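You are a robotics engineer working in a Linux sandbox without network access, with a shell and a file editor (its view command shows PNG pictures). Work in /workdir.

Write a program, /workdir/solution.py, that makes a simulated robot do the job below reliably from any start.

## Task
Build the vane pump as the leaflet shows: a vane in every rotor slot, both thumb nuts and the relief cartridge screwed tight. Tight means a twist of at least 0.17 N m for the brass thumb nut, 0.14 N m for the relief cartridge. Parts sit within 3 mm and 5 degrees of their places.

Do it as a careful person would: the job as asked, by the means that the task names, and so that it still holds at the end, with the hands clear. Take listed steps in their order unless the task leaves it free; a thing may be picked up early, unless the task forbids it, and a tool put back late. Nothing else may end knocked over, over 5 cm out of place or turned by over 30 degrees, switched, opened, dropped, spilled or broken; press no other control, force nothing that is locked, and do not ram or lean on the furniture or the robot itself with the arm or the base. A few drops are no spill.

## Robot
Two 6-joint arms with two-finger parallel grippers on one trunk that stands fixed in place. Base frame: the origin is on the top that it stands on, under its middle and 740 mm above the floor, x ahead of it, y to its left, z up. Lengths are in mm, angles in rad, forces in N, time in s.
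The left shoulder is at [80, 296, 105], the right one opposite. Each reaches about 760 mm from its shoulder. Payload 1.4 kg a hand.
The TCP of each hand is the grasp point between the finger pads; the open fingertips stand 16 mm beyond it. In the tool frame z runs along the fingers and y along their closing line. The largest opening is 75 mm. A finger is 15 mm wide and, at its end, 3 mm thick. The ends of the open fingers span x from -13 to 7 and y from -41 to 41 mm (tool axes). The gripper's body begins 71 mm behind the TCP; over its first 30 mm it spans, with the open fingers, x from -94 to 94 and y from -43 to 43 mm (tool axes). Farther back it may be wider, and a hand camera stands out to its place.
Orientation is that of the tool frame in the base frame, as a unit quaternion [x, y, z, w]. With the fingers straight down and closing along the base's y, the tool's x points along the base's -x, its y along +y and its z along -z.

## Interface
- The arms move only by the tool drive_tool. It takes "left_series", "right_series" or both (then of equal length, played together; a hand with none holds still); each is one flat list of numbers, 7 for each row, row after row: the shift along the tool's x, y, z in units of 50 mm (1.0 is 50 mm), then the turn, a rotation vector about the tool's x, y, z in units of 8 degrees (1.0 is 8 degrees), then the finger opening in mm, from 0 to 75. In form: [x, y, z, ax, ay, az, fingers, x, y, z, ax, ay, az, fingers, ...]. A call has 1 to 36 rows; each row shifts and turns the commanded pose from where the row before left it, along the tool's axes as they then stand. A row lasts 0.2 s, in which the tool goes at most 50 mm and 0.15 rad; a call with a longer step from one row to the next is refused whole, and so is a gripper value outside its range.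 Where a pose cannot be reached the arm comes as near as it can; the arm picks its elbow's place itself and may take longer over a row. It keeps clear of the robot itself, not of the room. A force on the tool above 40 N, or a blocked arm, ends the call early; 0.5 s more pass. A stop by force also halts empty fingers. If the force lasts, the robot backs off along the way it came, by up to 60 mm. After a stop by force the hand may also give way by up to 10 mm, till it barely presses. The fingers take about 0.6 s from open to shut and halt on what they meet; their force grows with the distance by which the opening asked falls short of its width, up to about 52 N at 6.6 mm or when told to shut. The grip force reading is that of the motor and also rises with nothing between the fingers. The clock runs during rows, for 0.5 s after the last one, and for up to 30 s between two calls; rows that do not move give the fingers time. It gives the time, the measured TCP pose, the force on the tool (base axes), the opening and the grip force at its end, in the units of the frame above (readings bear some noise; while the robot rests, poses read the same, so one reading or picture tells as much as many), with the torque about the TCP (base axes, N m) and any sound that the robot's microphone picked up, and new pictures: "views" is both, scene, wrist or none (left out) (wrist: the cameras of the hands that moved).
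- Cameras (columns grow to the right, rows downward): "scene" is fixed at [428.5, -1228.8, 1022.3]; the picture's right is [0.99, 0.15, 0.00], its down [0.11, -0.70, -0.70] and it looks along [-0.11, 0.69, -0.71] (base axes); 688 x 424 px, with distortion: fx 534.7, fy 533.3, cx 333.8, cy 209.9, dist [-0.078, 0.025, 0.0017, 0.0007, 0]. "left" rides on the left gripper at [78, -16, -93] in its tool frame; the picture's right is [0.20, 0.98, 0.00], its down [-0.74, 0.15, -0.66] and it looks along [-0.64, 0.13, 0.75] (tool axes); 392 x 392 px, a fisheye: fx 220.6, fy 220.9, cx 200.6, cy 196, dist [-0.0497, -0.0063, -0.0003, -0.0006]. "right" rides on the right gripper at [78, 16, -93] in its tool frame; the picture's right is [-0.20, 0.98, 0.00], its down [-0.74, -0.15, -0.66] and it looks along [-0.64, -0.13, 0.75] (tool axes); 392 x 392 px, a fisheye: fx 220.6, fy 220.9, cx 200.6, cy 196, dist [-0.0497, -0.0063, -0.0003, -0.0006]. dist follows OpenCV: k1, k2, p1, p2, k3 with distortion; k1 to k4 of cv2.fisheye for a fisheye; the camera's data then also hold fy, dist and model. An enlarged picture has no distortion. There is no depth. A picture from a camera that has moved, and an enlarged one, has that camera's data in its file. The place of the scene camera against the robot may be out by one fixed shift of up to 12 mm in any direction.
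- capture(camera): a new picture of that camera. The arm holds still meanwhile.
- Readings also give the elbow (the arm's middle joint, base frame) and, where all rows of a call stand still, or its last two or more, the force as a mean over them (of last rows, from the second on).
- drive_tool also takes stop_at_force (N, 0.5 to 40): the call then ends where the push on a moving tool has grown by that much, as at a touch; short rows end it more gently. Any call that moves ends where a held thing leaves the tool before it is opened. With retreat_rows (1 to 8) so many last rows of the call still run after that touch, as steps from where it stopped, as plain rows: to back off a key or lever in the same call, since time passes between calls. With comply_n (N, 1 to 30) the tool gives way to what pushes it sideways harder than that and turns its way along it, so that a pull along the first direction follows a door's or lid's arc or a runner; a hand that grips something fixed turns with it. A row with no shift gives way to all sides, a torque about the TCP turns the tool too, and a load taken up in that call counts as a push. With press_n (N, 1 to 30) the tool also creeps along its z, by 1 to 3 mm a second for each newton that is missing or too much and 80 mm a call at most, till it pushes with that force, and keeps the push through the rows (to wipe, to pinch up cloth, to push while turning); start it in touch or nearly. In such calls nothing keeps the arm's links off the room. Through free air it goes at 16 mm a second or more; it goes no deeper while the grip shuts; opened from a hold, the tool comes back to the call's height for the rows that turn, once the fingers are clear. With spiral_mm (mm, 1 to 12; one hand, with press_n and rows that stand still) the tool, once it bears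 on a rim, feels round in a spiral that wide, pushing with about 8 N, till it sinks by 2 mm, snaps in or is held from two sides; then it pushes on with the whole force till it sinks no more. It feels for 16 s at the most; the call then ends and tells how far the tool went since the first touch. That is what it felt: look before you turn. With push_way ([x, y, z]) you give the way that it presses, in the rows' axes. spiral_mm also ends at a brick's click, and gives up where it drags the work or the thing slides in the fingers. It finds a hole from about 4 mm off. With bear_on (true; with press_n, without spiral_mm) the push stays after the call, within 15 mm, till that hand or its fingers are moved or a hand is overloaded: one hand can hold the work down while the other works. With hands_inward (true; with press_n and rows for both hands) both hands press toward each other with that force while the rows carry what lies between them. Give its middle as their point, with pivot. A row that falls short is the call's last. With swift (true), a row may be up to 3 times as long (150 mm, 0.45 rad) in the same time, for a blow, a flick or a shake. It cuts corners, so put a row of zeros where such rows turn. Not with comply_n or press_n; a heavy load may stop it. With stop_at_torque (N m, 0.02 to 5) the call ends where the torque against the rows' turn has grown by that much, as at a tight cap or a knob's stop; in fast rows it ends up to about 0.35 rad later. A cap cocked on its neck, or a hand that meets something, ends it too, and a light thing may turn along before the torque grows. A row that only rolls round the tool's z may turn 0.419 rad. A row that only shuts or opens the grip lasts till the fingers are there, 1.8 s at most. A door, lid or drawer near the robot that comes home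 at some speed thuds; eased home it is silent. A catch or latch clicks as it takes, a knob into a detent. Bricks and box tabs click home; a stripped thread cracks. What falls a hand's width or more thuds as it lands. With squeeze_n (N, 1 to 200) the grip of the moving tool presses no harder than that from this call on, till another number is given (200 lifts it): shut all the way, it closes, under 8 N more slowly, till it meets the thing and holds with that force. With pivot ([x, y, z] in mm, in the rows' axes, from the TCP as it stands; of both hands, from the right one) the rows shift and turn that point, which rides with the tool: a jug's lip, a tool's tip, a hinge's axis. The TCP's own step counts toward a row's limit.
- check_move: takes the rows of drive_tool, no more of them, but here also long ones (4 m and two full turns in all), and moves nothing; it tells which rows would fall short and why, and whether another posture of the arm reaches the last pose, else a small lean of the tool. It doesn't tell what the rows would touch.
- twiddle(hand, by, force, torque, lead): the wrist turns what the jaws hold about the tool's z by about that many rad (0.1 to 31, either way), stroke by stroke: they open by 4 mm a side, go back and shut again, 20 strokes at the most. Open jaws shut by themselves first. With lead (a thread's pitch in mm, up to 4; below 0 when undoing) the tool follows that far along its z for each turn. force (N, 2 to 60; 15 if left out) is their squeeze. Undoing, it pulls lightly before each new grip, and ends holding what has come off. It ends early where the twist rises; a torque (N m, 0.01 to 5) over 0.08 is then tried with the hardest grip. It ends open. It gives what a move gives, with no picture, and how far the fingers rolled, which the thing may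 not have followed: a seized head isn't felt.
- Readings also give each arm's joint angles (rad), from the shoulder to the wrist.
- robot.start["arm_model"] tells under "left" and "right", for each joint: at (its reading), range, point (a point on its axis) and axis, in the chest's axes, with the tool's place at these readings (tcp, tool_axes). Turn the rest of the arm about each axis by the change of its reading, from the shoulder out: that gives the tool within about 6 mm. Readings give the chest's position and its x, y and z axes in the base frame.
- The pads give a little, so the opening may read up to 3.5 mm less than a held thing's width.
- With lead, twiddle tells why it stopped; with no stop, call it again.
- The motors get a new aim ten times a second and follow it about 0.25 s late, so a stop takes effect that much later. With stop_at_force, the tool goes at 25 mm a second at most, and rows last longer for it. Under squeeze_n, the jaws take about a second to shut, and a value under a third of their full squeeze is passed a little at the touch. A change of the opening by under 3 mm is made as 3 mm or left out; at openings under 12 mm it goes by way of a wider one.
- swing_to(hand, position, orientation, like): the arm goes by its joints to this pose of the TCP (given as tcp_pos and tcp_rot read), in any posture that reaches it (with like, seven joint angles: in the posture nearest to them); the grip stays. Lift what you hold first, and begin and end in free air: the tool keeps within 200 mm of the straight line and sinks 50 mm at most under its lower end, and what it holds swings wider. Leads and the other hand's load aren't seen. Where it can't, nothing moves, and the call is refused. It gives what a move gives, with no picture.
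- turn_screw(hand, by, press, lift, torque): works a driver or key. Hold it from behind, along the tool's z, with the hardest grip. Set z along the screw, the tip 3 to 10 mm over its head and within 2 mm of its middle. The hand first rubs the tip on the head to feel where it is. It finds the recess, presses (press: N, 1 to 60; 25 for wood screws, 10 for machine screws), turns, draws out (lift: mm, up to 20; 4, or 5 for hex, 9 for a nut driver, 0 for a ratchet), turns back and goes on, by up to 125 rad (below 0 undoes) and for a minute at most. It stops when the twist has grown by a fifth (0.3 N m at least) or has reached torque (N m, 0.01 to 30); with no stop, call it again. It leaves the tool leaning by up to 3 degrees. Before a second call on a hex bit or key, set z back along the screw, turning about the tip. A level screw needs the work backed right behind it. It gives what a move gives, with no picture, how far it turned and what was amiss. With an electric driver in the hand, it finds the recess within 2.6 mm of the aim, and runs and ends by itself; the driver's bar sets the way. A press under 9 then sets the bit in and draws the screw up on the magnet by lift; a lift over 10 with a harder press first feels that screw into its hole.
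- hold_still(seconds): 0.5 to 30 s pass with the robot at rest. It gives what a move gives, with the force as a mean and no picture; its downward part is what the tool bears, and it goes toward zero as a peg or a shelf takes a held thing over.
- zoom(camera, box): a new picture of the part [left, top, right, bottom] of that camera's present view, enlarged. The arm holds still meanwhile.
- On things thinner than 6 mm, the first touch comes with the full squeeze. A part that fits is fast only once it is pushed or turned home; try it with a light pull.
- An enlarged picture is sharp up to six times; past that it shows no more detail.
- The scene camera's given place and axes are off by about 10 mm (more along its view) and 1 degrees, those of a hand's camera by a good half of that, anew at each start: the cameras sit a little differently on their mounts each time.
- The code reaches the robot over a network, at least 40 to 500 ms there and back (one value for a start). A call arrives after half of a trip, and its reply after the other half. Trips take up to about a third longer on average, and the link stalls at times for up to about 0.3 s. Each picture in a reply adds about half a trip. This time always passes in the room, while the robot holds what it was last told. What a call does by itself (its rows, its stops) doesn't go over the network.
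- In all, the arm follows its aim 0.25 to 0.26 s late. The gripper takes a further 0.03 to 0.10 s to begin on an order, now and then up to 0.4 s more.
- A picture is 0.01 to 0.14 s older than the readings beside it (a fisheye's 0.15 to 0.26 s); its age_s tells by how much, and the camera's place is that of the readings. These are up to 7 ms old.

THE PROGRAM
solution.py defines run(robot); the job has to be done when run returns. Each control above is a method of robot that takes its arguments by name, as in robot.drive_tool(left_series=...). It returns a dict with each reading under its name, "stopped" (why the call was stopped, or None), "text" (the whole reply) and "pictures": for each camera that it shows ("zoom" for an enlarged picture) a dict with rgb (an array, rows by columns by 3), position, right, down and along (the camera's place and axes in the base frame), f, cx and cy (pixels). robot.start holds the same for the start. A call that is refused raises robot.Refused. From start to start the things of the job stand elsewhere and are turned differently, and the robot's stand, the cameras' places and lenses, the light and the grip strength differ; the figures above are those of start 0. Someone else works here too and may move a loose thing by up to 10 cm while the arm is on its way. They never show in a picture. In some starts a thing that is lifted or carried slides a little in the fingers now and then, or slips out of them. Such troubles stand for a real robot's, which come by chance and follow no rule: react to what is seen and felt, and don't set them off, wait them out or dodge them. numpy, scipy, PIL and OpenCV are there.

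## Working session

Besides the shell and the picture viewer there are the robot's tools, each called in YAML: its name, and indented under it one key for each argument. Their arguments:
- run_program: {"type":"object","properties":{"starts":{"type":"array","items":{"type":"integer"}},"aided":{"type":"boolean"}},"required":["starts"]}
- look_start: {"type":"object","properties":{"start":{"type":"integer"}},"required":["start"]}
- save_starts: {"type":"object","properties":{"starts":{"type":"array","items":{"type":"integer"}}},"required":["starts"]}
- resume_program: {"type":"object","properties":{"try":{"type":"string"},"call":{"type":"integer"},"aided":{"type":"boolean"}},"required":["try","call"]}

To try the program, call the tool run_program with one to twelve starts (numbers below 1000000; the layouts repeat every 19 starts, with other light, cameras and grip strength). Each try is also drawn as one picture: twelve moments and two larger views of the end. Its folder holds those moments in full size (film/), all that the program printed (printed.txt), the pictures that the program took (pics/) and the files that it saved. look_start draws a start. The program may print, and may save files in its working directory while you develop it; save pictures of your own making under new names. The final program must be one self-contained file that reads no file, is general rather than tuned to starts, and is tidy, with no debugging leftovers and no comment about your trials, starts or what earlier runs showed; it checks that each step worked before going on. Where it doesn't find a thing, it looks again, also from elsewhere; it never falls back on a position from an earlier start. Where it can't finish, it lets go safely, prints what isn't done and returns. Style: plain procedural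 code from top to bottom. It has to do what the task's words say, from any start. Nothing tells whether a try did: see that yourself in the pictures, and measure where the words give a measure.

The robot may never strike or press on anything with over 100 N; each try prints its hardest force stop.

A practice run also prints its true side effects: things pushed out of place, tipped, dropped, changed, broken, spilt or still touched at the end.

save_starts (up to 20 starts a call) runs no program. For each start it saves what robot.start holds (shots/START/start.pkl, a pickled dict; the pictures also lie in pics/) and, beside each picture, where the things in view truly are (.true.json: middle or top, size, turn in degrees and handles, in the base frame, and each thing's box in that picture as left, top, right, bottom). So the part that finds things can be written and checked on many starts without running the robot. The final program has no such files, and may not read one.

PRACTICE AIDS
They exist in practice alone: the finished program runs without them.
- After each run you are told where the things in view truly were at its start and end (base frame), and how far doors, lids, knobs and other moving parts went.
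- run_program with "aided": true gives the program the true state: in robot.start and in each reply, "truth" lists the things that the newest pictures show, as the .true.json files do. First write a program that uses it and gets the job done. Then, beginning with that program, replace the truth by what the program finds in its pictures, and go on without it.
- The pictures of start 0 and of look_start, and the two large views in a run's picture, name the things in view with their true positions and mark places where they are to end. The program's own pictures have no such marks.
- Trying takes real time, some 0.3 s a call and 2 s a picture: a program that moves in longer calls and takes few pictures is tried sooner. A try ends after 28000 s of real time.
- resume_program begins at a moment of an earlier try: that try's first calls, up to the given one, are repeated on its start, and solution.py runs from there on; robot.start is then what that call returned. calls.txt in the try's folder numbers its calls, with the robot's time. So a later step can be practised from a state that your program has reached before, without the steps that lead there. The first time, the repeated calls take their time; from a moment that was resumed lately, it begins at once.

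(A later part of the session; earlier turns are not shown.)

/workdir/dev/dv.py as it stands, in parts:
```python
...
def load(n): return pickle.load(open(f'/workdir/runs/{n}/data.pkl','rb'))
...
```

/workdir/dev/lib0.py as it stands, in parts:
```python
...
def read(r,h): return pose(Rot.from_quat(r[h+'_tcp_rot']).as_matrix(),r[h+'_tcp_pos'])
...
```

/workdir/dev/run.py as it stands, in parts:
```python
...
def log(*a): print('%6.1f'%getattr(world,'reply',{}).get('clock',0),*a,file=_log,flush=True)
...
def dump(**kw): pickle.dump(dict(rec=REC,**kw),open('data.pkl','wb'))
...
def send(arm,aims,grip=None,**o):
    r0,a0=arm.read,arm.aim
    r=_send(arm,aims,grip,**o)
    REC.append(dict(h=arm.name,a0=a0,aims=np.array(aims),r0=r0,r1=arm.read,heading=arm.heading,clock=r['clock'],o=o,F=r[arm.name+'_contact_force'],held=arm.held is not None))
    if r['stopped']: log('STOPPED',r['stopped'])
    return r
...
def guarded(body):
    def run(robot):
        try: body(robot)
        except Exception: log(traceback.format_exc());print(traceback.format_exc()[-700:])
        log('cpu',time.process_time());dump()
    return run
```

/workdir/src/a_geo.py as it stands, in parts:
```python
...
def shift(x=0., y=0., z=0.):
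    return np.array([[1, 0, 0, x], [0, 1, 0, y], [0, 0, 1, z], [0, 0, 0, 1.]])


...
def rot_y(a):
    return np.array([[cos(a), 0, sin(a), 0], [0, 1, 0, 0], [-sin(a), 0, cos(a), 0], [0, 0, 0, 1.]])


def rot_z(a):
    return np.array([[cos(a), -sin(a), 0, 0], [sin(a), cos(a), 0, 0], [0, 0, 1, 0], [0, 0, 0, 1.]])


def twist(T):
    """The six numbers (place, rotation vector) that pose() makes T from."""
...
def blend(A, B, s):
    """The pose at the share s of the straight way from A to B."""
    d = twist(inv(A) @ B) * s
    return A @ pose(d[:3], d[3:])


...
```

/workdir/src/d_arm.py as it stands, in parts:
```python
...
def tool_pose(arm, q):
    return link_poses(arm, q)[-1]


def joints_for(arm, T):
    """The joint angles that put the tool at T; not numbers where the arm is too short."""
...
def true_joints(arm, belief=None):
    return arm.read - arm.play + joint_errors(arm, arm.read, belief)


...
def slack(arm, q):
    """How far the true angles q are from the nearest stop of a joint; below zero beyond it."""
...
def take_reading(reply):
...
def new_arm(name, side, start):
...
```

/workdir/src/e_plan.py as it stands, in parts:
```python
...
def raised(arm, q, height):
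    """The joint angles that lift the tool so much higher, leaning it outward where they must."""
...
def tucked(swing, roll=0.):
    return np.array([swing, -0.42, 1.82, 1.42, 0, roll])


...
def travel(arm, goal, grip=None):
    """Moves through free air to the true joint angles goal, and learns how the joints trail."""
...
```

```bash
cd /workdir; cat runs/013_start17/log.txt | cut -c1-200; ls runs/013_start17 runs/013_start17/film
```

```text
  23.1 pumps [('0.36', 533, array([ 317., -163.,  -26.]), -44), ('0.12', 483, array([ 649., -409.,   17.]), -34), ('0.36', 2010, array([ 327., -182.,    7.]), -45), ('0.39', 1654, array([ 343., -199.,
  23.1 leafs [('0.41', 879, array([488., -21., -30.]), -44), ('0.43', 890, array([495., -43.,  18.]), -45), ('0.51', 2340, array([515., -56.,   3.]), -45)]
  31.8 #4 pump r f463 score 0.46 len 4917 [-19.74  -0.96   3.25   0.9   -1.21  -0.23]
  39.3 #5 pump r f453 score 0.44 len 5069 [-1.17 -1.61 -1.59 -0.08  0.03  0.18]
  49.1 #6 pump r f421 score 0.49 len 4780 [ 1.72 -1.36 -1.09 -0.07 -0.44 -0.09]
  53.7 #7 pump r f417 score 0.48 len 5861 [ 0.18  2.14  0.94  0.74 -0.05  0.26]
  59.2 #8 pump r f410 score 0.52 len 4723 [-1.4  -0.79 -0.16 -0.05  0.36  0.04]
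  70.9 #9 pump r f431 score 0.45 len 5690 [-0.17 -0.64  0.15 -0.01 -0.03  0.24]
  70.9 calibrated 6 [ 315.47 -184.75   -0.8 ] [ -2.87   0.72  18.47  17.81  17.26 -14.82  -1.11  -1.1    0.56]
  70.9 plan port plate tilt 0.0 [1.21 0.21 2.03 0.9  0.   0.7 ] [ 0.28  0.13  1.94  1.07 -0.   -1.08]
  80.2 #10 port plate r f452 score 0.47 len 2303 [-9.06 -6.24  3.65 -0.08  1.3  -0.29]
  83.3 #11 port plate r f513 score 0.45 len 3364 [-0.06 -0.06  0.37 -0.35 -0.25  0.01]
  86.4 picked port plate miss 0.6 [-0.37  0.05  0.2  -0.01  0.01  0.01] width 59.1 59.6
  89.1 #12 held port plate r f498 score 0.52 len 3226 [ 0.11 -0.    0.09  0.13  0.15 -0.05]
  97.0 #13 held port plate r f497 score 0.49 len 3212 [-0.04  0.02 -0.04 -0.    0.11 -0.04]
  97.0 #14 pump r f364 score 0.52 len 2674 [ 0.28  0.79  0.02  0.21  0.16 -0.06]
 101.0 #15 pump r f359 score 0.50 len 2713 [0.79 0.07 0.07 0.09 0.04 0.03]
 101.0 lined miss 0.9 [ 0.26 -0.44 54.2  -0.01  0.01 -0.  ] moved [-0.83  0.81  0.06  0.    0.    0.  ]
 104.3 #16 pump r f359 score 0.51 len 2725 [ 0.5  -0.23 -0.16  0.04  0.05 -0.02]
 104.3 lined miss 0.8 [-0.34 -0.03 55.08 -0.01  0.01 -0.  ] moved [-0.08  0.36 -0.18  0.   -0.   -0.  ]
 105.9 dipped [-0.12  0.39 46.06  0.02 -0.01 -0.  ] entry 51.599999999999994 [-1.5, 0.6, -2.7]
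 108.7 lowered [ 0.25 -0.36  0.27 -0.   -0.    0.01] depth -1.5 [0.0, -0.5, 3.8]
 108.7 inserted True
 112.6 #17 port plate r f592 score 0.49 len 2985 [ 0.14  0.11  0.58  0.28 -0.23  0.51]
 112.6 seated [ 0.15  0.12  0.52  0.27 -0.23  0.51]
 112.6 plan rotor tilt 10.000000000000028 [ 1.01  0.67  1.37  1.2   0.15 -0.98] [ 0.26  0.3   1.71  1.27  0.11 -0.65]
 117.1 #18 rotor r f727 score 0.54 len 3607 [ 8.13 -1.77  7.72 -0.83 -0.47 -0.77]
 120.3 #19 rotor r f901 score 0.47 len 5618 [ 0.91 -0.41 -0.85 -0.06 -0.2   0.36]
 124.3 picked rotor miss 0.6 [ 0.43 -0.32  0.03  0.01  0.   -0.  ] width 41.3 59.1
 127.0 #20 held rotor r f879 score 0.54 len 5349 [-0.3  -0.02  1.05 -0.12 -0.07 -0.1 ]
 131.4 #21 held rotor r f876 score 0.56 len 5326 [ 0.03  0.03 -0.01  0.02 -0.07 -0.01]
 131.4 #22 pump r f372 score 0.52 len 3593 [-2.58 -2.37 -1.35 -0.76  0.53 -0.08]
 136.6 #23 pump r f362 score 0.52 len 3630 [-0.49 -1.39 -1.02 -0.44  0.19  0.08]
 136.6 lined miss 0.9 [ 0.43 -0.76 25.21 -0.02  0.   -0.01] moved [-0.32  0.43  0.25 -0.    0.    0.01]
 138.4 dipped [ 0.61 -0.36 18.01  0.01 -0.01 -0.01] entry 22.200000000000003 [-1.6, -0.1, -0.6]
 139.9 lowered [ 0.25 -0.81  0.31 -0.   -0.   -0.  ] depth -1.5 [3.9, 0.1, 4.4]
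 139.9 inserted True
 143.5 #24 rotor r f1060 score 0.56 len 5242 [ 0.27 -0.04  0.05  0.17 -0.22 -0.01]
 143.5 seated [ 0.27 -0.04  0.05  0.16 -0.21 -0.01]
 143.5 plan cam ring tilt 19.99999999999997 [ 1.3   0.39  1.87  0.76  0.33 -1.94] [ 0.76 -0.19  2.29  0.89 -0.32  1.99]
 149.4 #25 cam ring r f351 score 0.60 len 2541 [-7.35  0.86  5.97  0.03  0.85 -1.32]
 153.5 #26 cam ring r f360 score 0.63 len 3125 [-0.09 -1.97  0.74 -0.2   0.08  0.73]
 163.2 picked cam ring miss 47.1 [45.5  -2.52 31.81  0.07  0.04  0.12] width 0.0 43.1
 167.4 #27 held cam ring r f342 score 0.08 len 2630 [  4.73  -1.31 -12.61   5.61 -10.62   3.38]
 179.2 #28 held cam ring r f342 score 0.05 len 3119 [-8.   -8.99 18.28 -7.41 14.66  3.75]
 179.2 #29 pump r f503 score 0.52 len 3916 [-4.   -1.72 -0.    0.2   1.01 -0.29]
 188.8 #30 pump r f508 score 0.49 len 5037 [-0.56 -2.43 -0.03 -0.3   0.27 -0.41]
 188.8 lined miss 196.7 [-129.44  -56.17  161.94   -0.71   -0.08   -0.3 ] moved [0.19 0.14 0.11 0.   0.   0.  ]
 192.0 dipped [-293.87  -66.25  157.1    -1.05   -0.2    -0.72] entry 43.599999999999994 [-4.7, -0.2, -3.7]
 207.0 #31 held cam ring r f342 score 0.03 len 3271 [-2.24 -4.87 11.2  -4.1   8.17  2.73]
 207.0 #32 pump r f504 score 0.50 len 4856 [-0.99  0.4   0.8   0.22  0.51 -0.33]
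 224.7 #33 pump r f506 score 0.50 len 4884 [ 1.3  -1.05  0.26 -0.12  0.03 -0.38]
 224.7 lined miss 197.8 [-129.06  -56.22  150.2    -0.67   -0.07   -0.3 ] moved [-1.32  0.74 -0.32  0.    0.01 -0.  ]
 242.2 #34 pump r f506 score 0.50 len 4878 [ 0.64 -0.92  0.13 -0.04  0.17 -0.29]
 242.2 lined miss 194.4 [-129.42  -55.4   150.59   -0.67   -0.07   -0.3 ] moved [ 0.21  0.02 -0.11 -0.   -0.   -0.  ]
 245.4 dipped [-291.    -64.09  158.38   -1.04   -0.19   -0.72] entry 43.599999999999994 [-4.1, 0.0, -3.5]
 260.4 #35 held cam ring r f342 score 0.04 len 3243 [-3.85 -5.16 13.73 -5.47 11.07  2.92]
 260.4 #36 pump r f506 score 0.50 len 4867 [-0.18  1.12  0.84  0.37  0.46 -0.31]
 277.9 #37 pump r f504 score 0.50 len 4909 [ 0.53 -0.11  0.44  0.11  0.19 -0.39]
 277.9 lined miss 197.7 [-129.1   -57.97  152.4    -0.67   -0.07   -0.29] moved [-0.53  0.88 -0.32  0.    0.   -0.  ]
 295.5 #38 pump r f505 score 0.50 len 4874 [ 0.28 -0.87  0.04 -0.02  0.28 -0.28]
 295.5 lined miss 195.8 [-129.2   -56.73  151.88   -0.67   -0.07   -0.3 ] moved [ 0.09  0.55 -0.33  0.   -0.    0.  ]
 298.8 dipped [-290.93  -63.56  157.51   -1.04   -0.18   -0.72] entry 43.599999999999994 [-5.2, -0.7, -3.1]
 313.8 #39 held cam ring r f342 score 0.04 len 3181 [-5.26 -6.05 12.03 -5.31 10.17  2.36]
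 313.8 #40 pump r f495 score 0.50 len 4841 [-0.43  0.5   0.4   0.25  0.47 -0.3 ]
 331.4 #41 pump r f507 score 0.49 len 4922 [ 1.04 -0.9   0.04 -0.02  0.22 -0.16]
 331.4 lined miss 200.4 [-128.65  -57.53  153.43   -0.67   -0.06   -0.3 ] moved [-1.3   1.06 -0.3   0.    0.    0.  ]
 348.9 #42 pump r f506 score 0.50 len 4884 [ 0.92 -0.09  0.2   0.13  0.13 -0.27]
 348.9 lined miss 195.7 [-129.19  -54.5   148.8    -0.66   -0.06   -0.3 ] moved [-0.21 -0.47  0.14 -0.    0.   -0.  ]
 352.1 dipped [-290.62  -62.36  153.87   -1.03   -0.17   -0.73] entry 43.599999999999994 [-5.1, -1.1, -3.9]
 367.0 #43 held cam ring r f342 score 0.03 len 3305 [ 0.18 -3.97 13.16 -4.56  9.3   3.29]
 367.0 inserted False
 367.0 cpu 32.534711744
runs/013_start17:
calls.txt
data.pkl
film
film.png
keep.pkl
log.txt
pics
printed.txt
solution.py

runs/013_start17/film:
00_0s.png
01_20s.png
02_49s.png
03_79s.png
04_102s.png
05_124s.png
06_158s.png
07_189s.png
08_233s.png
09_275s.png
10_324s.png
11_367s.png
```

```bash
cd /workdir; cat runs/013_start7/log.txt | cut -c1-200; tail -5 runs/013_start10/log.txt; cat mont.py
```

```text
  25.4 pumps [('0.30', 537, array([ 323., -215.,   15.]), -47), ('0.30', 1930, array([ 334., -185.,    8.]), -46), ('0.35', 1717, array([ 325., -179.,    3.]), -45)]
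  25.4 leafs [('0.30', 1052, array([ 534., -153.,    9.]), -37), ('0.26', 1057, array([ 539., -105.,    9.]), -33), ('0.55', 2462, array([ 523., -108.,    5.]), -36)]
  34.5 #4 pump r f457 score 0.38 len 4456 [13.71 -0.07  2.68  0.8  -2.77 -0.38]
  42.5 #5 pump r f444 score 0.38 len 5413 [-1.34 -0.43 -1.06  0.2  -0.07 -0.25]
  51.8 #6 pump r f470 score 0.42 len 4986 [ 1.22 -2.46 -1.1  -0.28 -0.37  0.24]
  57.2 #7 pump r f442 score 0.40 len 5893 [-0.23  1.02  1.06  0.71  0.04 -0.14]
  63.4 #8 pump r f378 score 0.45 len 4510 [-1.69 -0.97 -0.28 -0.06  0.45 -0.07]
  75.9 #9 pump r f452 score 0.38 len 5507 [ 1.49 -1.27  0.04 -0.03 -0.19  0.26]
  75.9 calibrated 6 [ 312.34 -181.98   -0.8 ] [ -0.86  -5.89  16.26  29.27  43.59 -11.97  -0.77  -0.63   0.1 ]
  75.9 plan port plate tilt 0.0 [1.1  0.09 2.17 0.88 0.   0.23] [ 0.3   0.12  1.95  1.07 -0.   -1.1 ]
  83.9 #10 port plate r f498 score 0.40 len 2526 [ -2.34 -12.78   1.9   -0.55   0.56  -0.66]
  87.9 #11 port plate r f577 score 0.36 len 3402 [ 1.37 -0.57  0.55 -0.35 -0.32  0.05]
  92.8 picked port plate miss 0.7 [ 0.7  -0.11  0.44 -0.    0.    0.  ] width 59.1 55.1
  95.9 #12 held port plate r f557 score 0.43 len 3219 [-0.27  0.05 -0.14  0.11  0.07  0.15]
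 102.7 #13 held port plate r f559 score 0.39 len 3228 [-0.08 -0.01 -0.06 -0.16  0.15 -0.01]
 102.7 #14 pump r f399 score 0.46 len 2885 [-0.13  0.17 -0.76 -0.02 -0.01  0.13]
 115.2 #15 pump r f393 score 0.45 len 2865 [ 0.99 -0.18 -1.01 -0.15 -0.21 -0.07]
 115.2 lined miss 0.7 [ 0.6   0.13 55.75 -0.01 -0.    0.  ] moved [-1.38  0.83 -0.23  0.    0.   -0.01]
 119.5 #16 pump r f391 score 0.44 len 2919 [ 0.37  0.26 -0.48 -0.   -0.12 -0.06]
 119.5 lined miss 0.9 [-0.74 -0.25 55.44 -0.01  0.01  0.01] moved [-0.04  0.05  0.46 -0.   -0.   -0.  ]
 121.7 dipped [-0.27  0.61 45.65  0.03 -0.01  0.01] entry 51.599999999999994 [-3.7, -1.1, -2.6]
 124.7 lowered [ 1.21  0.94 -0.03  0.   -0.    0.  ] depth -1.5 [2.1, -1.5, 3.5]
 124.7 inserted True
 129.3 #17 port plate r f663 score 0.43 len 3019 [-0.19 -0.25  0.25  0.29 -0.11 -0.02]
 129.3 seated [-0.19 -0.24  0.23  0.28 -0.11 -0.02]
 129.3 plan rotor tilt 0.0 [0.27 0.85 1.02 1.27 0.   0.  ] [ 0.42  0.21  1.79  1.14 -0.   -0.05]
 134.5 #18 rotor r f858 score 0.44 len 4099 [-8.29 -1.84  5.52  0.49 -0.27 -1.17]
 138.5 #19 rotor r f993 score 0.51 len 5183 [-0.41 -0.6   0.07  0.18  0.09  0.05]
 143.5 picked rotor miss 0.3 [-0.03 -0.03 -0.2  -0.   -0.   -0.  ] width 41.1 55.1
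 146.7 #20 held rotor r f981 score 0.44 len 5147 [ 0.19  0.41  0.97  0.1  -0.11  0.24]
 151.7 #21 held rotor r f978 score 0.46 len 5141 [-0.05 -0.04  0.08 -0.02  0.02 -0.01]
 151.7 #22 pump r f373 score 0.46 len 4677 [-1.21 -0.49 -0.36 -0.12  0.17  0.12]
 154.6 #23 pump r f362 score 0.46 len 4542 [-0.85 -0.2   0.02 -0.15  0.1  -0.11]
 154.6 lined miss 0.6 [ 0.1  -0.07 25.77  0.01 -0.    0.01] moved [ 0.03 -0.02  0.33 -0.   -0.   -0.  ]
 156.9 dipped [-0.25 -1.32 15.93 -0.03  0.01  0.01] entry 22.200000000000003 [-3.2, -1.7, -2.6]
 158.7 lowered [-0.6  -0.19 -0.21 -0.01  0.01 -0.  ] depth -1.5 [4.3, 2.0, 5.8]
 158.7 inserted True
 162.9 #24 rotor r f1178 score 0.49 len 5446 [-0.64 -0.17  0.27 -0.07  0.25 -0.2 ]
 162.9 seated [-0.66 -0.16  0.25 -0.07  0.24 -0.2 ]
 162.9 plan cam ring tilt 0.0 [ 0.94  0.39  1.77  0.98 -0.   -1.69] [ 0.29  0.11  1.91  1.12 -0.   -1.08]
 168.4 #25 cam ring r f466 score 0.44 len 2810 [ 9.52  3.71  3.46 -0.16 -0.69 -0.04]
 172.2 #26 cam ring r f522 score 0.34 len 3330 [-0.19  0.74 -0.47  0.07  0.16 -0.18]
 175.9 picked cam ring miss 0.5 [ 0.13 -0.28 -0.39 -0.01  0.   -0.  ] width 59.4 55.2
 179.1 #27 held cam ring r f507 score 0.36 len 3261 [ 0.37 -0.04  0.38  0.09 -0.16  0.3 ]
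 183.3 #28 held cam ring r f506 score 0.36 len 3254 [ 0.03  0.    0.02 -0.05 -0.07 -0.03]
 183.3 #29 pump r f397 score 0.45 len 2794 [ 0.02  0.85 -0.88 -0.09  0.05 -0.08]
 191.9 #30 pump r f393 score 0.47 len 2747 [ 0.53 -0.17 -0.19 -0.07 -0.16  0.22]
 191.9 lined miss 0.9 [ 0.13 -0.65 45.94 -0.01  0.   -0.01] moved [-0.19  0.96  0.65 -0.    0.    0.01]
 201.0 #31 pump r f394 score 0.47 len 2774 [ 0.61  0.34 -0.61 -0.07 -0.13  0.12]
 201.0 lined miss 0.7 [-0.38  0.28 47.74 -0.01  0.01  0.  ] moved [-1.   -0.03 -0.4  -0.   -0.   -0.  ]
 203.2 dipped [ 0.24  1.33 35.73  0.03 -0.01  0.  ] entry 43.599999999999994 [-1.9, -1.2, -4.2]
 205.8 lowered [ 1.24  0.94 -0.02  0.01 -0.   -0.01] depth -1.5 [3.4, -1.0, 2.2]
 205.8 inserted True
 210.5 #32 cam ring r f602 score 0.32 len 3167 [ 0.07 -0.05 -0.03  0.31 -0.22 -0.37]
 210.5 seated [ 0.08 -0.05 -0.03  0.3  -0.22 -0.37]
 210.5 plan vane tilt 0.0 [-0.13  0.42  1.68  1.04  0.    0.46] [ 0.24  0.14  1.84  1.16 -0.   -1.03]
 216.6 #33 vane r f1232 score 0.36 len 693 [-8.22  4.15 -0.26  0.02  0.55 -0.73]
 220.3 #34 vane r f1462 score 0.30 len 1271 [-0.33  0.5  -0.22 -0.2   0.06  0.41]
 227.0 picked vane miss 0.5 [0.38 0.63 0.24 0.   0.   0.01] width 2.7 54.6
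 230.2 #35 held vane r f1462 score 0.40 len 800 [ 0.25 -0.08 -0.47 -0.04 -2.29  0.57]
 235.2 #36 held vane r f1462 score 0.26 len 878 [-0.28  0.11  0.38  0.04 -0.04  0.52]
 235.2 #37 pump r f368 score 0.46 len 3204 [ 0.12 -1.72 -1.74 -0.56  0.11  0.05]
 242.8 #38 pump r f350 score 0.46 len 3215 [-0.15 -0.34 -1.13 -0.2   0.09  0.1 ]
 242.8 lined miss 0.3 [ 0.54 -0.56 27.44  0.01 -0.   -0.  ] moved [-0.41  0.93  0.59  0.01 -0.    0.  ]
 247.1 #39 pump r f352 score 0.46 len 3223 [ 0.4  -0.54 -1.01 -0.24 -0.01  0.15]
 247.1 lined miss 0.6 [-0.23  0.44 27.88  0.01  0.   -0.01] moved [ 0.29 -0.34  0.14 -0.   -0.    0.  ]
 249.4 dipped [-1.22 -1.08 18.95 -0.02  0.02 -0.01] entry 24 [-2.5, -0.4, 0.0]
 250.8 lowered [-2.18 -0.64 11.21 -0.01  0.01  0.  ] depth 11 [3.9, 0.2, 6.3]
 250.8 inserted True
 254.9 #40 vane r f1462 score 0.32 len 514 [-5.66  0.55  9.99 -0.58 -0.24 -0.57]
 254.9 seated [-5.66  0.55  9.99 -0.58 -0.24 -0.57]
 254.9 no plan vane
 254.9 cpu 28.357555233
 191.7 inserted True
 195.5 #32 cam ring r f624 score 0.45 len 3186 [-0.17 -0.73  0.56 -0.13 -0.24 -0.28]
 195.5 seated [-0.17 -0.73  0.53 -0.13 -0.24 -0.28]
 195.5 no plan vane
 195.5 cpu 27.191533938
import sys,glob
from PIL import Image, ImageDraw
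def mont(files,out,cols=3,w=None,label=True):
    ims=[Image.open(f).convert('RGB') if isinstance(f,str) else Image.fromarray(f) for f in files]
    if w: ims=[i.resize((w,int(i.height*w/i.width)),Image.LANCZOS) for i in ims]
    W=max(i.width for i in ims);H=max(i.height for i in ims)
    rows=(len(ims)+cols-1)//cols
    M=Image.new('RGB',(W*cols,H*rows))
    d=ImageDraw.Draw(M)
    for k,i in enumerate(ims):
        M.paste(i,((k%cols)*W,(k//cols)*H))
        if label and isinstance(files[k],str): d.text(((k%cols)*W+3,(k//cols)*H+3),files[k].split('/')[-1],fill=(255,255,0))
    M.save(out)
if __name__=='__main__':
    mont(sys.argv[4:],sys.argv[1],int(sys.argv[2]),int(sys.argv[3]) or None)
```

```bash
cd /workdir; python mont.py v/a.png 2 600 runs/013_start17/film/06_158s.png runs/013_start17/film/07_189s.png runs/013_start7/film/11*.png runs/013_start10/film/11*.png; grep -n "" runs/013_start17/calls.txt | sed -n 60,100p | cut -c1-260
```

```text
60:60 112.6 s zoom
61:61 117.1 s drive_tool
62:62 117.2 s zoom
63:63 118.9 s drive_tool
64:64 120.3 s drive_tool
65:65 120.3 s zoom
66:66 121.8 s drive_tool
67:67 122.8 s drive_tool
68:68 124.3 s drive_tool
69:69 125.7 s drive_tool
70:70 127.0 s drive_tool
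71:71 127.1 s zoom
72:72 131.4 s drive_tool
73:73 131.5 s zoom
74:74 132.2 s zoom
75:75 133.7 s drive_tool
76:76 134.6 s drive_tool
77:77 135.6 s drive_tool
78:78 136.6 s drive_tool
79:79 136.7 s zoom
80:80 138.4 s drive_tool
81:81 139.9 s drive_tool
82:82 140.7 s drive_tool
83:83 141.7 s drive_tool
84:84 143.5 s drive_tool
85:85 143.5 s zoom
86:86 149.4 s drive_tool
87:87 149.4 s zoom
88:88 152.1 s drive_tool
89:89 153.5 s drive_tool
90:90 153.6 s zoom
91:91 154.9 s drive_tool
92:92 155.9 s drive_tool
93:93 156.8 s drive_tool
94:94 157.8 s drive_tool
95:95 158.8 s drive_tool
96:96 159.8 s drive_tool
97:97 160.7 s drive_tool
98:98 161.9 s drive_tool
99:99 163.2 s drive_tool
100:100 165.6 s drive_tool
```

View /workdir/v/a.png

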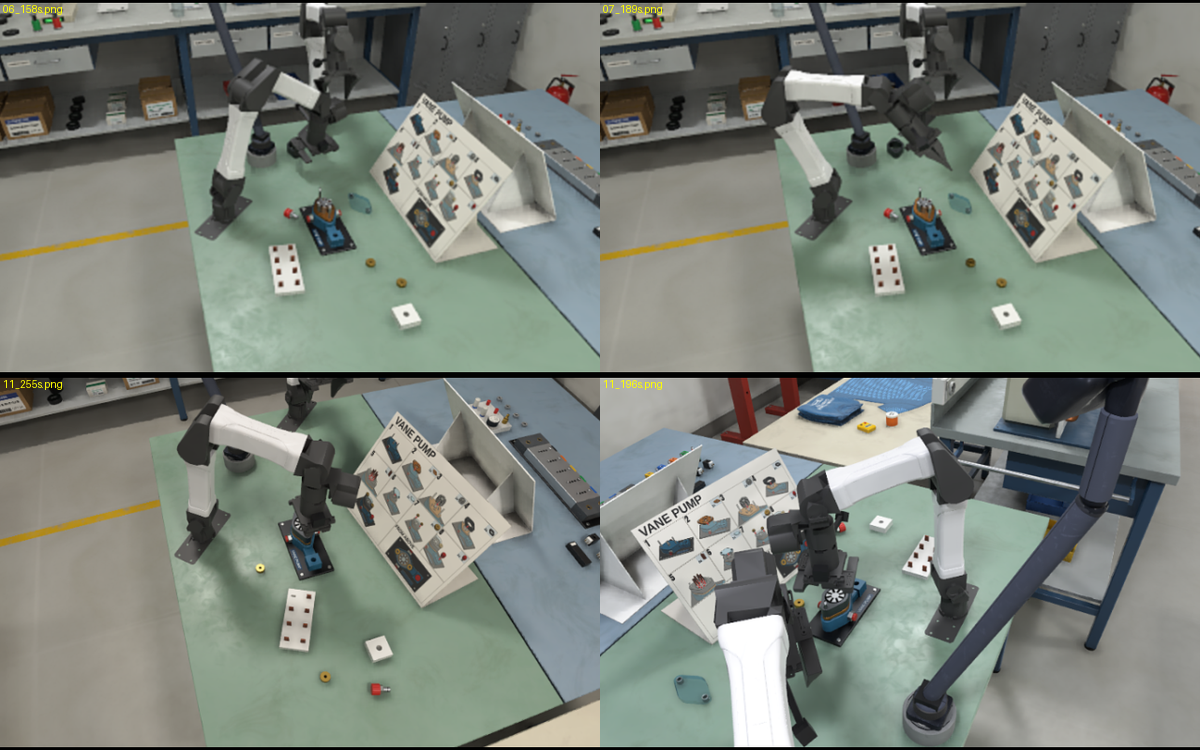

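```bash
cd /workdir; cat > dev/t18.py <<'E'
exec(open('/workdir/dev/dv.py').read())
d=load('013_start17')
arm=Record(base=np.array([60,-300,105.]))
for r in d['rec']:
    if 143<r['clock']<190:
        print('%.1f'%r['clock'],len(r['aims']),r['aims'][-1],(r['r1']-r['aims'][-1])*1000,tool_pose(arm,r['r1'])[:3,3],tool_pose(arm,r['aims'][-1])[:3,3],r['F'])
E
python dev/t18.py; ls runs/013_start17/pics | head; cat runs/013_start17/printed.txt
```

```text
143.5 6 [ 0.27  0.27  1.57  1.39  0.08 -0.63] [ -5.64  13.79  26.38 -20.18   4.19 -10.84] [ 323.51 -187.39  109.09] [ 324.45 -186.58  118.84] [0.3, -0.5, -2.2]
149.4 27 [ 1.27  0.34  1.76  0.89  0.33 -1.9 ] [-137.88 -113.08   20.1    81.57  -63.14  281.42] [135.35  66.21  93.92] [ 86.9  105.56  69.24] [-2.1, -5.3, -1.1]
152.1 8 [ 1.31  0.37  1.82  0.8   0.34 -1.96] [-145.85 -118.29    7.95   77.19  -67.16  276.69] [129.82  77.63  76.18] [ 73.87 109.22  45.87] [1.3, 0.1, 2.6]
153.5 4 [ 1.33  0.4   1.86  0.72  0.31 -1.98] [-150.08 -123.48   15.01   70.14  -41.52  272.87] [126.66  84.47  57.92] [ 70.98 113.01  24.57] [1.3, -0.1, 2.9]
154.9 2 [ 1.33  0.39  1.86  0.7   0.34 -1.97] [-148.97 -115.81   16.18   79.97  -62.    269.05] [124.49  85.27  56.88] [ 66.8  116.47  29.38] [1.2, 0.8, 1.7]
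155.9 2 [ 1.33  0.43  1.79  0.78  0.34 -1.96] [-141.11 -127.39   50.3    41.71  -58.25  256.4 ] [120.9   87.08  56.92] [ 66.68 119.11  31.2 ] [-2.2, -5.9, -1.7]
156.8 2 [ 1.33  0.42  1.84  0.73  0.34 -1.97] [-143.02 -111.73   14.35   80.29  -63.02  266.05] [121.14  86.3   54.58] [ 65.32 116.69  27.29] [0.5, 2.0, 1.4]
157.8 2 [ 1.33  0.41  1.84  0.72  0.35 -1.97] [-143.76 -110.71   13.54   82.45  -65.51  268.7 ] [120.93  86.14  52.99] [ 64.57 116.74  26.3 ] [1.5, 1.5, 1.0]
158.8 2 [ 1.33  0.41  1.85  0.71  0.35 -1.98] [-143.26 -109.52    6.12   90.14  -67.84  273.93] [120.49  86.78  53.03] [ 63.85 116.86  25.38] [1.7, 0.7, 1.0]
159.8 2 [ 1.33  0.42  1.85  0.71  0.35 -1.98] [-144.53 -112.03   11.03   84.89  -69.93  276.37] [120.54  86.8   51.73] [ 63.16 117.13  24.45] [1.9, 2.2, 1.7]
160.7 2 [ 1.33  0.42  1.86  0.7   0.35 -1.99] [-144.78 -112.55    9.93   86.81  -67.39  272.46] [119.69  87.4   51.4 ] [ 62.44 117.29  23.54] [1.7, 1.0, 2.3]
161.9 2 [ 1.34  0.42  1.86  0.69  0.36 -1.99] [-145.81 -114.07   12.1    86.21  -65.52  276.99] [118.91  87.25  50.55] [ 61.72 117.46  22.63] [1.2, 0.9, 2.0]
163.2 1 [ 1.34  0.42  1.86  0.69  0.36 -1.99] [-146.89 -113.13   20.52   74.89  -60.51  277.07] [118.54  87.2   48.82] [ 61.72 117.46  22.63] [0.4, 1.7, 1.6]
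165.6 12 [ 1.33  0.37  1.79  0.78  0.37 -1.97] [-187.74 -116.99   46.83   60.74  -61.6   357.76] [133.06  81.57  79.88] [ 63.81 124.82  61.01] [0.8, -0.4, -2.3]
167.4 5 [ 1.29  0.31  1.71  0.93  0.38 -1.92] [-182.14 -105.67   34.81   63.96  -53.93  352.96] [140.03  69.31 114.76] [ 77.19 114.12  96.94] [0.3, -2.5, -3.1]
179.2 38 [ 1.   -0.2   2.    1.35 -0.39  1.88] [-375.58 -105.44  -73.73 -250.77  122.47  157.84] [ 349.98 -191.35  207.61] [ 270.9  -159.65  153.82] [0.6, -1.1, 2.4]
181.0 23 [ 1.01 -0.23  2.06  1.3  -0.36  1.84] [-569.59 -100.14 -128.8  -337.65  200.25  203.92] [ 382.51 -220.55  225.04] [ 264.23 -160.05  143.09] [-0.5, 1.8, -2.9]
182.2 2 [ 1.   -0.34  2.11  1.19 -0.36  1.89] [-577.53  -89.17 -114.38 -382.97  246.14  164.02] [ 387.74 -216.93  249.75] [ 270.39 -154.47  153.85] [2.1, 2.7, 2.9]
182.9 2 [ 0.9  -0.29  2.02  1.25 -0.25  2.06] [-478.44 -137.73  -23.54 -453.55  140.32   -6.91] [ 388.32 -216.83  250.23] [ 278.72 -153.13  158.02] [1.7, 2.7, 3.2]
183.9 2 [ 0.9  -0.29  2.03  1.25 -0.26  2.06] [-480.06 -141.22  -25.79 -455.48  142.66   -6.03] [ 388.32 -216.9   250.16] [ 278.3  -153.67  156.53] [1.4, 1.6, 2.4]
184.9 2 [ 0.9  -0.28  2.03  1.26 -0.26  2.06] [-479.47 -144.78  -27.55 -458.12  142.96   -6.18] [ 388.22 -216.59  250.05] [ 277.87 -154.22  155.02] [0.5, 0.3, 2.6]
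185.9 2 [ 0.9  -0.28  2.03  1.26 -0.26  2.06] [-479.85 -147.27  -28.85 -460.22  144.65   -6.91] [ 388.17 -216.41  249.23] [ 277.44 -154.8   153.53] [0.2, -0.6, 1.3]
186.8 2 [ 0.9  -0.28  2.03  1.26 -0.26  2.05] [-480.81 -147.61  -31.97 -460.9   147.4    -5.75] [ 388.37 -216.1   248.23] [ 276.97 -155.45  152.04] [-0.5, -1.0, -0.2]
187.8 2 [ 0.9  -0.27  2.04  1.26 -0.26  2.06] [-481.37 -150.97  -34.35 -463.25  149.16   -6.73] [ 388.3  -215.96  248.16] [ 276.5  -156.07  150.57] [-1.4, -0.5, 2.0]
188.8 2 [ 0.91 -0.27  2.04  1.26 -0.27  2.05] [-481.26 -145.7   -36.94 -464.94  142.83   -5.76] [ 389.52 -216.39  245.74] [ 276.04 -156.69  149.11] [-0.7, -0.5, 1.1]
000_left.json
000_left.png
000_right.json
000_right.png
000_scene.json
000_scene.png
005_zoom.json
005_zoom.png
007_zoom.json
007_zoom.png
```

```bash
cd /workdir; cat > solution.py <<'E'
exec(open('/workdir/dev/run.py').read())
def rows_of(poses):
    rows=[]
    for A,B in zip(poses,poses[1:]):
        d=twist(inv(A)@B);rows+=[*d[:3]/50,*d[3:]/(8*DEG),75]
    return [float(x) for x in rows]
def body(robot):
    world.robot, world.things, world.scene = robot, [], robot.start['pictures']['scene']
    world.belief = np.zeros(21)
    world.arms = [new_arm('left', 1, robot.start), new_arm('right', -1, robot.start)]
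    take_reading(robot.start)
    for arm in world.arms:
        travel(arm, raised(arm, true_joints(arm), 25))
        travel(arm, tucked(arm.read[0]))
    L,R=world.arms
    travel(L,tucked(0));travel(R,tucked(0))
    T0=tool_pose(R,R.aim)
    r=robot.check_move(right_series=rows_of([T0,shift(10,0,-30)@T0]));log(r.keys(),r['text'])
    r=robot.check_move(right_series=rows_of([T0,shift(600,0,-30)@T0]));log(r['text'])
    r=robot.check_move(right_series=rows_of([T0,shift(250,0,60)@DOWN]+[shift(250-10*k,0,60)@DOWN for k in range(1,25)]));log(r['text'])
    for q in ([.3,.2,1.9,1.,0,.3],[-.3,.5,1.5,1.,0.1,-.6],[-.3,.5,1.5,1.,0.1,-.6],[.1,.1,1.7,1.2,0.,0]):
        q=np.array(q);T=tool_pose(R,q)
        r=take_reading(robot.swing_to(hand='right',position=[float(x) for x in T[:3,3]],orientation=[float(x) for x in Rotation.from_matrix(T[:3,:3]).as_quat()]))
        log(r['text'][:700]);log('swing',(R.read-q)*1000)
        R.aim=q
        for s in (1,-1):
            send(R,[q+s*.06,q,q,q]);log('  from',s,(R.read-q)*1000)
    travel(R,tucked(0))
    T0=tool_pose(R,R.aim)
    out=[]
    rng=np.random.default_rng(0)
    for k in range(60):
        a=rng.uniform(-1.6,1.3);z=rng.choice([20,50,110]);roll=rng.uniform(-1.7,1.7);lean=rng.choice([0,0,.3,.5])
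        P=[]
        for d in np.arange(230,55,-6):
            p=np.array([d*cos(a),d*sin(a),z]);b=np.arctan2(*(p-R.base)[1::-1])
            P.append(shift(*p)@rot_z(b)@rot_y(-lean)@rot_z(roll)@DOWN)
        if slack(R,joints_for(R,P[0]))<0.02: continue
        r=robot.check_move(right_series=rows_of([T0,blend(T0,P[0],.5)]+P));out.append((P,r['text'],L.read))
    for k in range(30):
        a=rng.uniform(-1.,1.5);z=rng.choice([20,50,110]);roll=rng.uniform(-1.7,1.7)
        P=[shift(*R.base[:2])@rot_z(a)@shift(d,0,z)@rot_z(roll)@DOWN for d in np.arange(260,85,-6)]
        r=robot.check_move(right_series=rows_of([T0,blend(T0,P[0],.5)]+P));out.append((P,r['text'],L.read))
    for k in range(30):
        x=rng.uniform(180,330);z=rng.choice([20,50,110]);roll=rng.uniform(-1.7,1.7)
        P=[shift(x,y,z)@rot_z(np.arctan2(y+300,x-60))@rot_y(-.6)@rot_z(roll)@DOWN for y in np.arange(0,300,10)]
        r=robot.check_move(right_series=rows_of([T0,blend(T0,P[0],.5)]+P));out.append((P,r['text'],L.read))
    pickle.dump(out,open('probe.pkl','wb'))
run=guarded(body)
E
```

```text
(no output)
```

run_program:
  starts: [1]
  aided: true

```text
start 1: the program ran to its end; ended at 44 s after 128 calls; force stops 0; side effects: none; picture: runs/014_start1/film.png
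truly, at the start (base frame, mm): bronze port plate middle [317.0, 173.0, 4.0], turned -5.0 degrees; cam ring middle [424.0, 68.0, 12.0], turned -161.0 degrees; slotted rotor middle [189.0, -61.0, 12.0], turned 152.0 degrees; pump vane middle [211.0, -313.0, 16.0], turned -1.0 degrees; pump vane middle [211.0, -353.0, 16.0], turned -1.0 degrees; pump vane middle [210.0, -393.0, 16.0], turned -1.0 degrees; pump vane middle [210.0, -433.0, 16.0], turned -1.0 degrees; pump vane middle [251.0, -313.0, 16.0], turned -1.0 degrees; pump vane middle [251.0, -353.0, 16.0], turned -1.0 degrees; pump vane middle [250.0, -393.0, 16.0], turned -1.0 degrees; pump vane middle [250.0, -433.0, 16.0], turned -1.0 degrees; clear pump cover middle [345.0, 316.0, 6.0], turned -149.0 degrees; brass thumb nut middle [219.0, -157.0, 7.0], turned 33.0 degrees; brass thumb nut middle [380.0, -145.0, 7.0], turned 39.0 degrees; relief cartridge middle [397.0, -297.0, 13.0], turned 148.0 degrees; vane holder middle [230.0, -373.0, 6.0], turned -91.0 degrees
truly, at the end (base frame, mm): bronze port plate middle [317.0, 173.0, 4.0], turned -5.0 degrees; cam ring middle [424.0, 68.0, 12.0], turned -161.0 degrees; slotted rotor middle [189.0, -61.0, 12.0], turned 152.0 degrees; pump vane middle [211.0, -313.0, 16.0], turned -1.0 degrees; pump vane middle [211.0, -353.0, 16.0], turned -1.0 degrees; pump vane middle [210.0, -393.0, 16.0], turned -1.0 degrees; pump vane middle [210.0, -433.0, 16.0], turned -1.0 degrees; pump vane middle [251.0, -313.0, 16.0], turned -1.0 degrees; pump vane middle [251.0, -353.0, 16.0], turned -1.0 degrees; pump vane middle [250.0, -393.0, 16.0], turned -1.0 degrees; pump vane middle [250.0, -433.0, 16.0], turned -1.0 degrees; clear pump cover middle [345.0, 316.0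, 6.0], turned -149.0 degrees; brass thumb nut middle [219.0, -157.0, 7.0], turned 33.0 degrees; brass thumb nut middle [380.0, -145.0, 7.0], turned 39.0 degrees; relief cartridge middle [397.0, -297.0, 13.0], turned 148.0 degrees; vane holder middle [230.0, -373.0, 6.0], turned -91.0 degrees
```

```bash
cd /workdir; cat runs/014_start1/log.txt | cut -c1-1200; python -c "
import pickle
o=pickle.load(open('runs/014_start1/probe.pkl','rb'))
for P,t,_ in o[:3]+o[55:58]+o[-3:]: print(t[:500]);print()
"
```

```text
  14.4 dict_keys(['stopped', 'text', 'every row is in reach', 'truth', 'pictures']) every row is in reach
  14.4 right hand would fall short: row 1 (row 1: joint 4 at its end (1 is at the shoulder); short by 336.0 mm and 0.0 rad; no clear posture reaches the last pose from here)
  14.4 right hand would fall short: row 17, 18, 19, 20, 21, 22, 23, 24, 25 (row 17: the arm would meet the robot's body; short by 4.0 mm and 0.0 rad; no clear posture reaches the last pose from here)
  15.8 clock: 15.8
left_tcp_pos: [240.7, 301.3, 203.9]
left_tcp_rot: [0.0, 0.988, 0.001, 0.156]
left_contact_force: [-1.6, -1.5, -4.1]
left_ft_torque: [-0.06, 0.03, 0.01]
left_width: 75.1
left_gripper_force: 0.1
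left_joint angles: [-0.005, -0.403, 0.0, 1.815, 1.419, 1.571, -0.005]
left_elbow: [-23.9, 300.0, 348.2]
right_tcp_pos: [329.1, -228.0, 52.4]
right_tcp_rot: [-0.281, 0.96, 0.007, 0.014]
right_contact_force: [1.4, -0.6, 1.1]
right_ft_torque: [-0.01, 0.08, -0.08]
right_width: 75.1
right_gripper_force: 0.0
right_joint angles: [0.297, 0.197, 0.0, 1.895, 1.023, 1.559, -0.272]
right_elbow: [128.9, -278.8, 364.0]
chest position: [0.0, -0.0, 105.1]
chest axes: [[1.0, 0.0001, 0.0], [-0.0001, 1.0, 0.0
  15.8 swing [ -3.1   -2.06  -5.95  23.01  11.8  -27.9 ]
  17.6   from 1 [ 8.85 17.58  9.69 10.73 11.8  11.15]
  19.4   from -1 [ -4.9   -5.67 -17.5   -5.83  -7.21 -12.1 ]
  20.6 clock: 20.6
left_tcp_pos: [241.1, 301.1, 204.1]
left_tcp_rot: [0.0, 0.988, 0.001, 0.156]
left_contact_force: [-1.7, -1.2, -2.9]
left_ft_torque: [-0.02, 0.04, 0.05]
left_width: 75.1
left_gripper_force: 0.1
left_joint angles: [-0.005, -0.403, 0.0, 1.813, 1.417, 1.571, -0.005]
left_elbow: [-22.9, 300.1, 347.8]
right_tcp_pos: [442.8, -387.1, 50.7]
right_tcp_rot: [0.407, 0.909, 0.046, 0.074]
right_contact_force: [-6.1, 0.8, -1.0]
right_ft_torque: [-0.08, -0.02, 0.04]
right_width: 75.1
right_gripper_force: 0.0
right_joint angles: [-0.312, 0.485, 0.0, 1.511, 0.986, 1.496, 0.534]
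right_elbow: [195.9, -344.0, 339.1]
chest position: [0.0, -0.0, 105.1]
chest axes: [[1.0, -0.0001, 0.0], [0.0001, 1.0, 0.
  20.6 swing [-12.26 -15.97  13.28 -15.29 -25.16  66.26]
  22.3   from 1 [ 3.03 23.61  8.54 17.85  9.79 14.97]
  24.1   from -1 [ -4.46 -23.21   8.49 -20.24 -11.12 -10.54]
  24.9 clock: 24.9
left_tcp_pos: [241.3, 301.3, 204.4]
left_tcp_rot: [0.0, 0.988, 0.001, 0.156]
left_contact_force: [-2.0, -0.2, -1.3]
left_ft_torque: [-0.08, 0.04, 0.02]
left_width: 75.1
left_gripper_force: 0.0
left_joint angles: [-0.005, -0.403, 0.0, 1.812, 1.417, 1.571, -0.005]
left_elbow: [-23.0, 299.0, 348.1]
right_tcp_pos: [447.8, -379.9, 54.9]
right_tcp_rot: [0.436, 0.895, 0.057, 0.075]
right_contact_force: [-4.7, 1.3, -0.1]
right_ft_torque: [-0.07, -0.02, -0.06]
right_width: 75.1
right_gripper_force: 0.0
right_joint angles: [-0.304, 0.478, 0.0, 1.51, 0.988, 1.482, 0.611]
right_elbow: [195.1, -342.0, 339.1]
chest position: [0.0, -0.0, 105.1]
chest axes: [[1.0, 0.0, 0.0], [0.0, 1.0, 0.0], [0.
  24.9 swing [ -4.07 -20.34   7.49 -11.15 -11.19 -10.93]
  26.7   from 1 [ 1.09 25.09 10.83 11.18 13.88 14.91]
  28.4   from -1 [ -3.72 -15.03  -6.55 -15.44  -9.25  -9.27]
  29.5 clock: 29.5
left_tcp_pos: [241.2, 301.3, 204.6]
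left_tcp_rot: [-0.001, 0.988, 0.001, 0.157]
left_contact_force: [-0.9, -0.7, -2.0]
left_ft_torque: [-0.04, 0.02, -0.01]
left_width: 75.1
left_gripper_force: 0.1
left_joint angles: [-0.007, -0.401, 0.0, 1.812, 1.417, 1.571, -0.005]
left_elbow: [-23.0, 299.0, 348.1]
right_tcp_pos: [356.4, -262.2, 134.4]
right_tcp_rot: [-0.023, 0.995, 0.022, 0.095]
right_contact_force: [-0.3, 0.9, 2.1]
right_ft_torque: [0.06, -0.03, 0.0]
right_width: 75.1
right_gripper_force: 0.0
right_joint angles: [0.103, 0.089, 0.0, 1.679, 1.18, 1.543, 0.059]
right_elbow: [102.7, -295.9, 368.1]
chest position: [0.0, -0.0, 105.1]
chest axes: [[1.0, 0.0, 0.0], [0.0, 1.0, 0.0], [0
  29.5 swing [  2.79 -10.65 -20.66 -20.69  27.84 -58.8 ]
  31.3   from 1 [ 5.08 19.78  5.99 10.23 10.79 11.92]
  33.1   from -1 [ -7.45 -14.39  -6.84 -10.78 -12.13 -11.56]
  35.3 cpu 1.531702896
right hand would fall short: row 31 (row 31: the arm would meet the robot's body; short by 7.0 mm and 0.017 rad; no clear posture reaches the last pose from here; it does with the tool turned by [-0.262, 0.0, 0.0] rad about the base axes)

right hand would fall short: row 29, 30, 31 (row 29: the arm would meet the robot's body; short by 4.0 mm and 0.017 rad; no clear posture reaches the last pose from here)

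right hand would fall short: row 2, 3, 4, 5, 6, 7, 8, 9, 10, 11, 12, 13, 14, 15, 16, 17, 18, 19, 20, 21, 22, 23, 24, 25, 26, 27, 28, 29, 30, 31 (row 2: the arm would meet the robot's body; short by 13.0 mm and 0.017 rad; no clear posture reaches the last pose from here)

right hand would fall short: row 19, 20, 21, 22, 23, 24, 25, 26, 27, 28, 29, 30, 31 (row 19: the arm would meet the robot's body; short by 7.0 mm and 0.0 rad; no clear posture reaches the last pose from here)

right hand would fall short: row 28, 29, 30, 31 (row 28: the arm would meet the robot's body; short by 8.0 mm and 0.0 rad; no clear posture reaches the last pose from here)

right hand would fall short: row 30, 31 (row 30: the arm would meet the robot's body; short by 6.0 mm and 0.0 rad; no clear posture reaches the last pose from here)

right hand would fall short: row 25, 26, 27, 28, 29, 30, 31 (row 25: the arm would meet the other arm; short by 11.0 mm and 0.0 rad; no clear posture reaches the last pose from here; it does with the tool turned by [0.454, 0.175, 0.175] rad about the base axes)

right hand would fall short: row 24, 25, 26, 27, 28, 29, 30, 31 (row 24: the arm would meet the other arm; short by 6.0 mm and 0.0 rad; no clear posture reaches the last pose from here; it does with the tool turned by [0.489, 0.105, 0.157] rad about the base axes)

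right hand would fall short: row 26, 27, 28, 29, 30, 31 (row 26: the arm would meet the other arm; short by 6.0 mm and 0.0 rad; no clear posture reaches the last pose from here; it does with the tool turned by [0.384, 0.262, 0.244] rad about the base axes)
```

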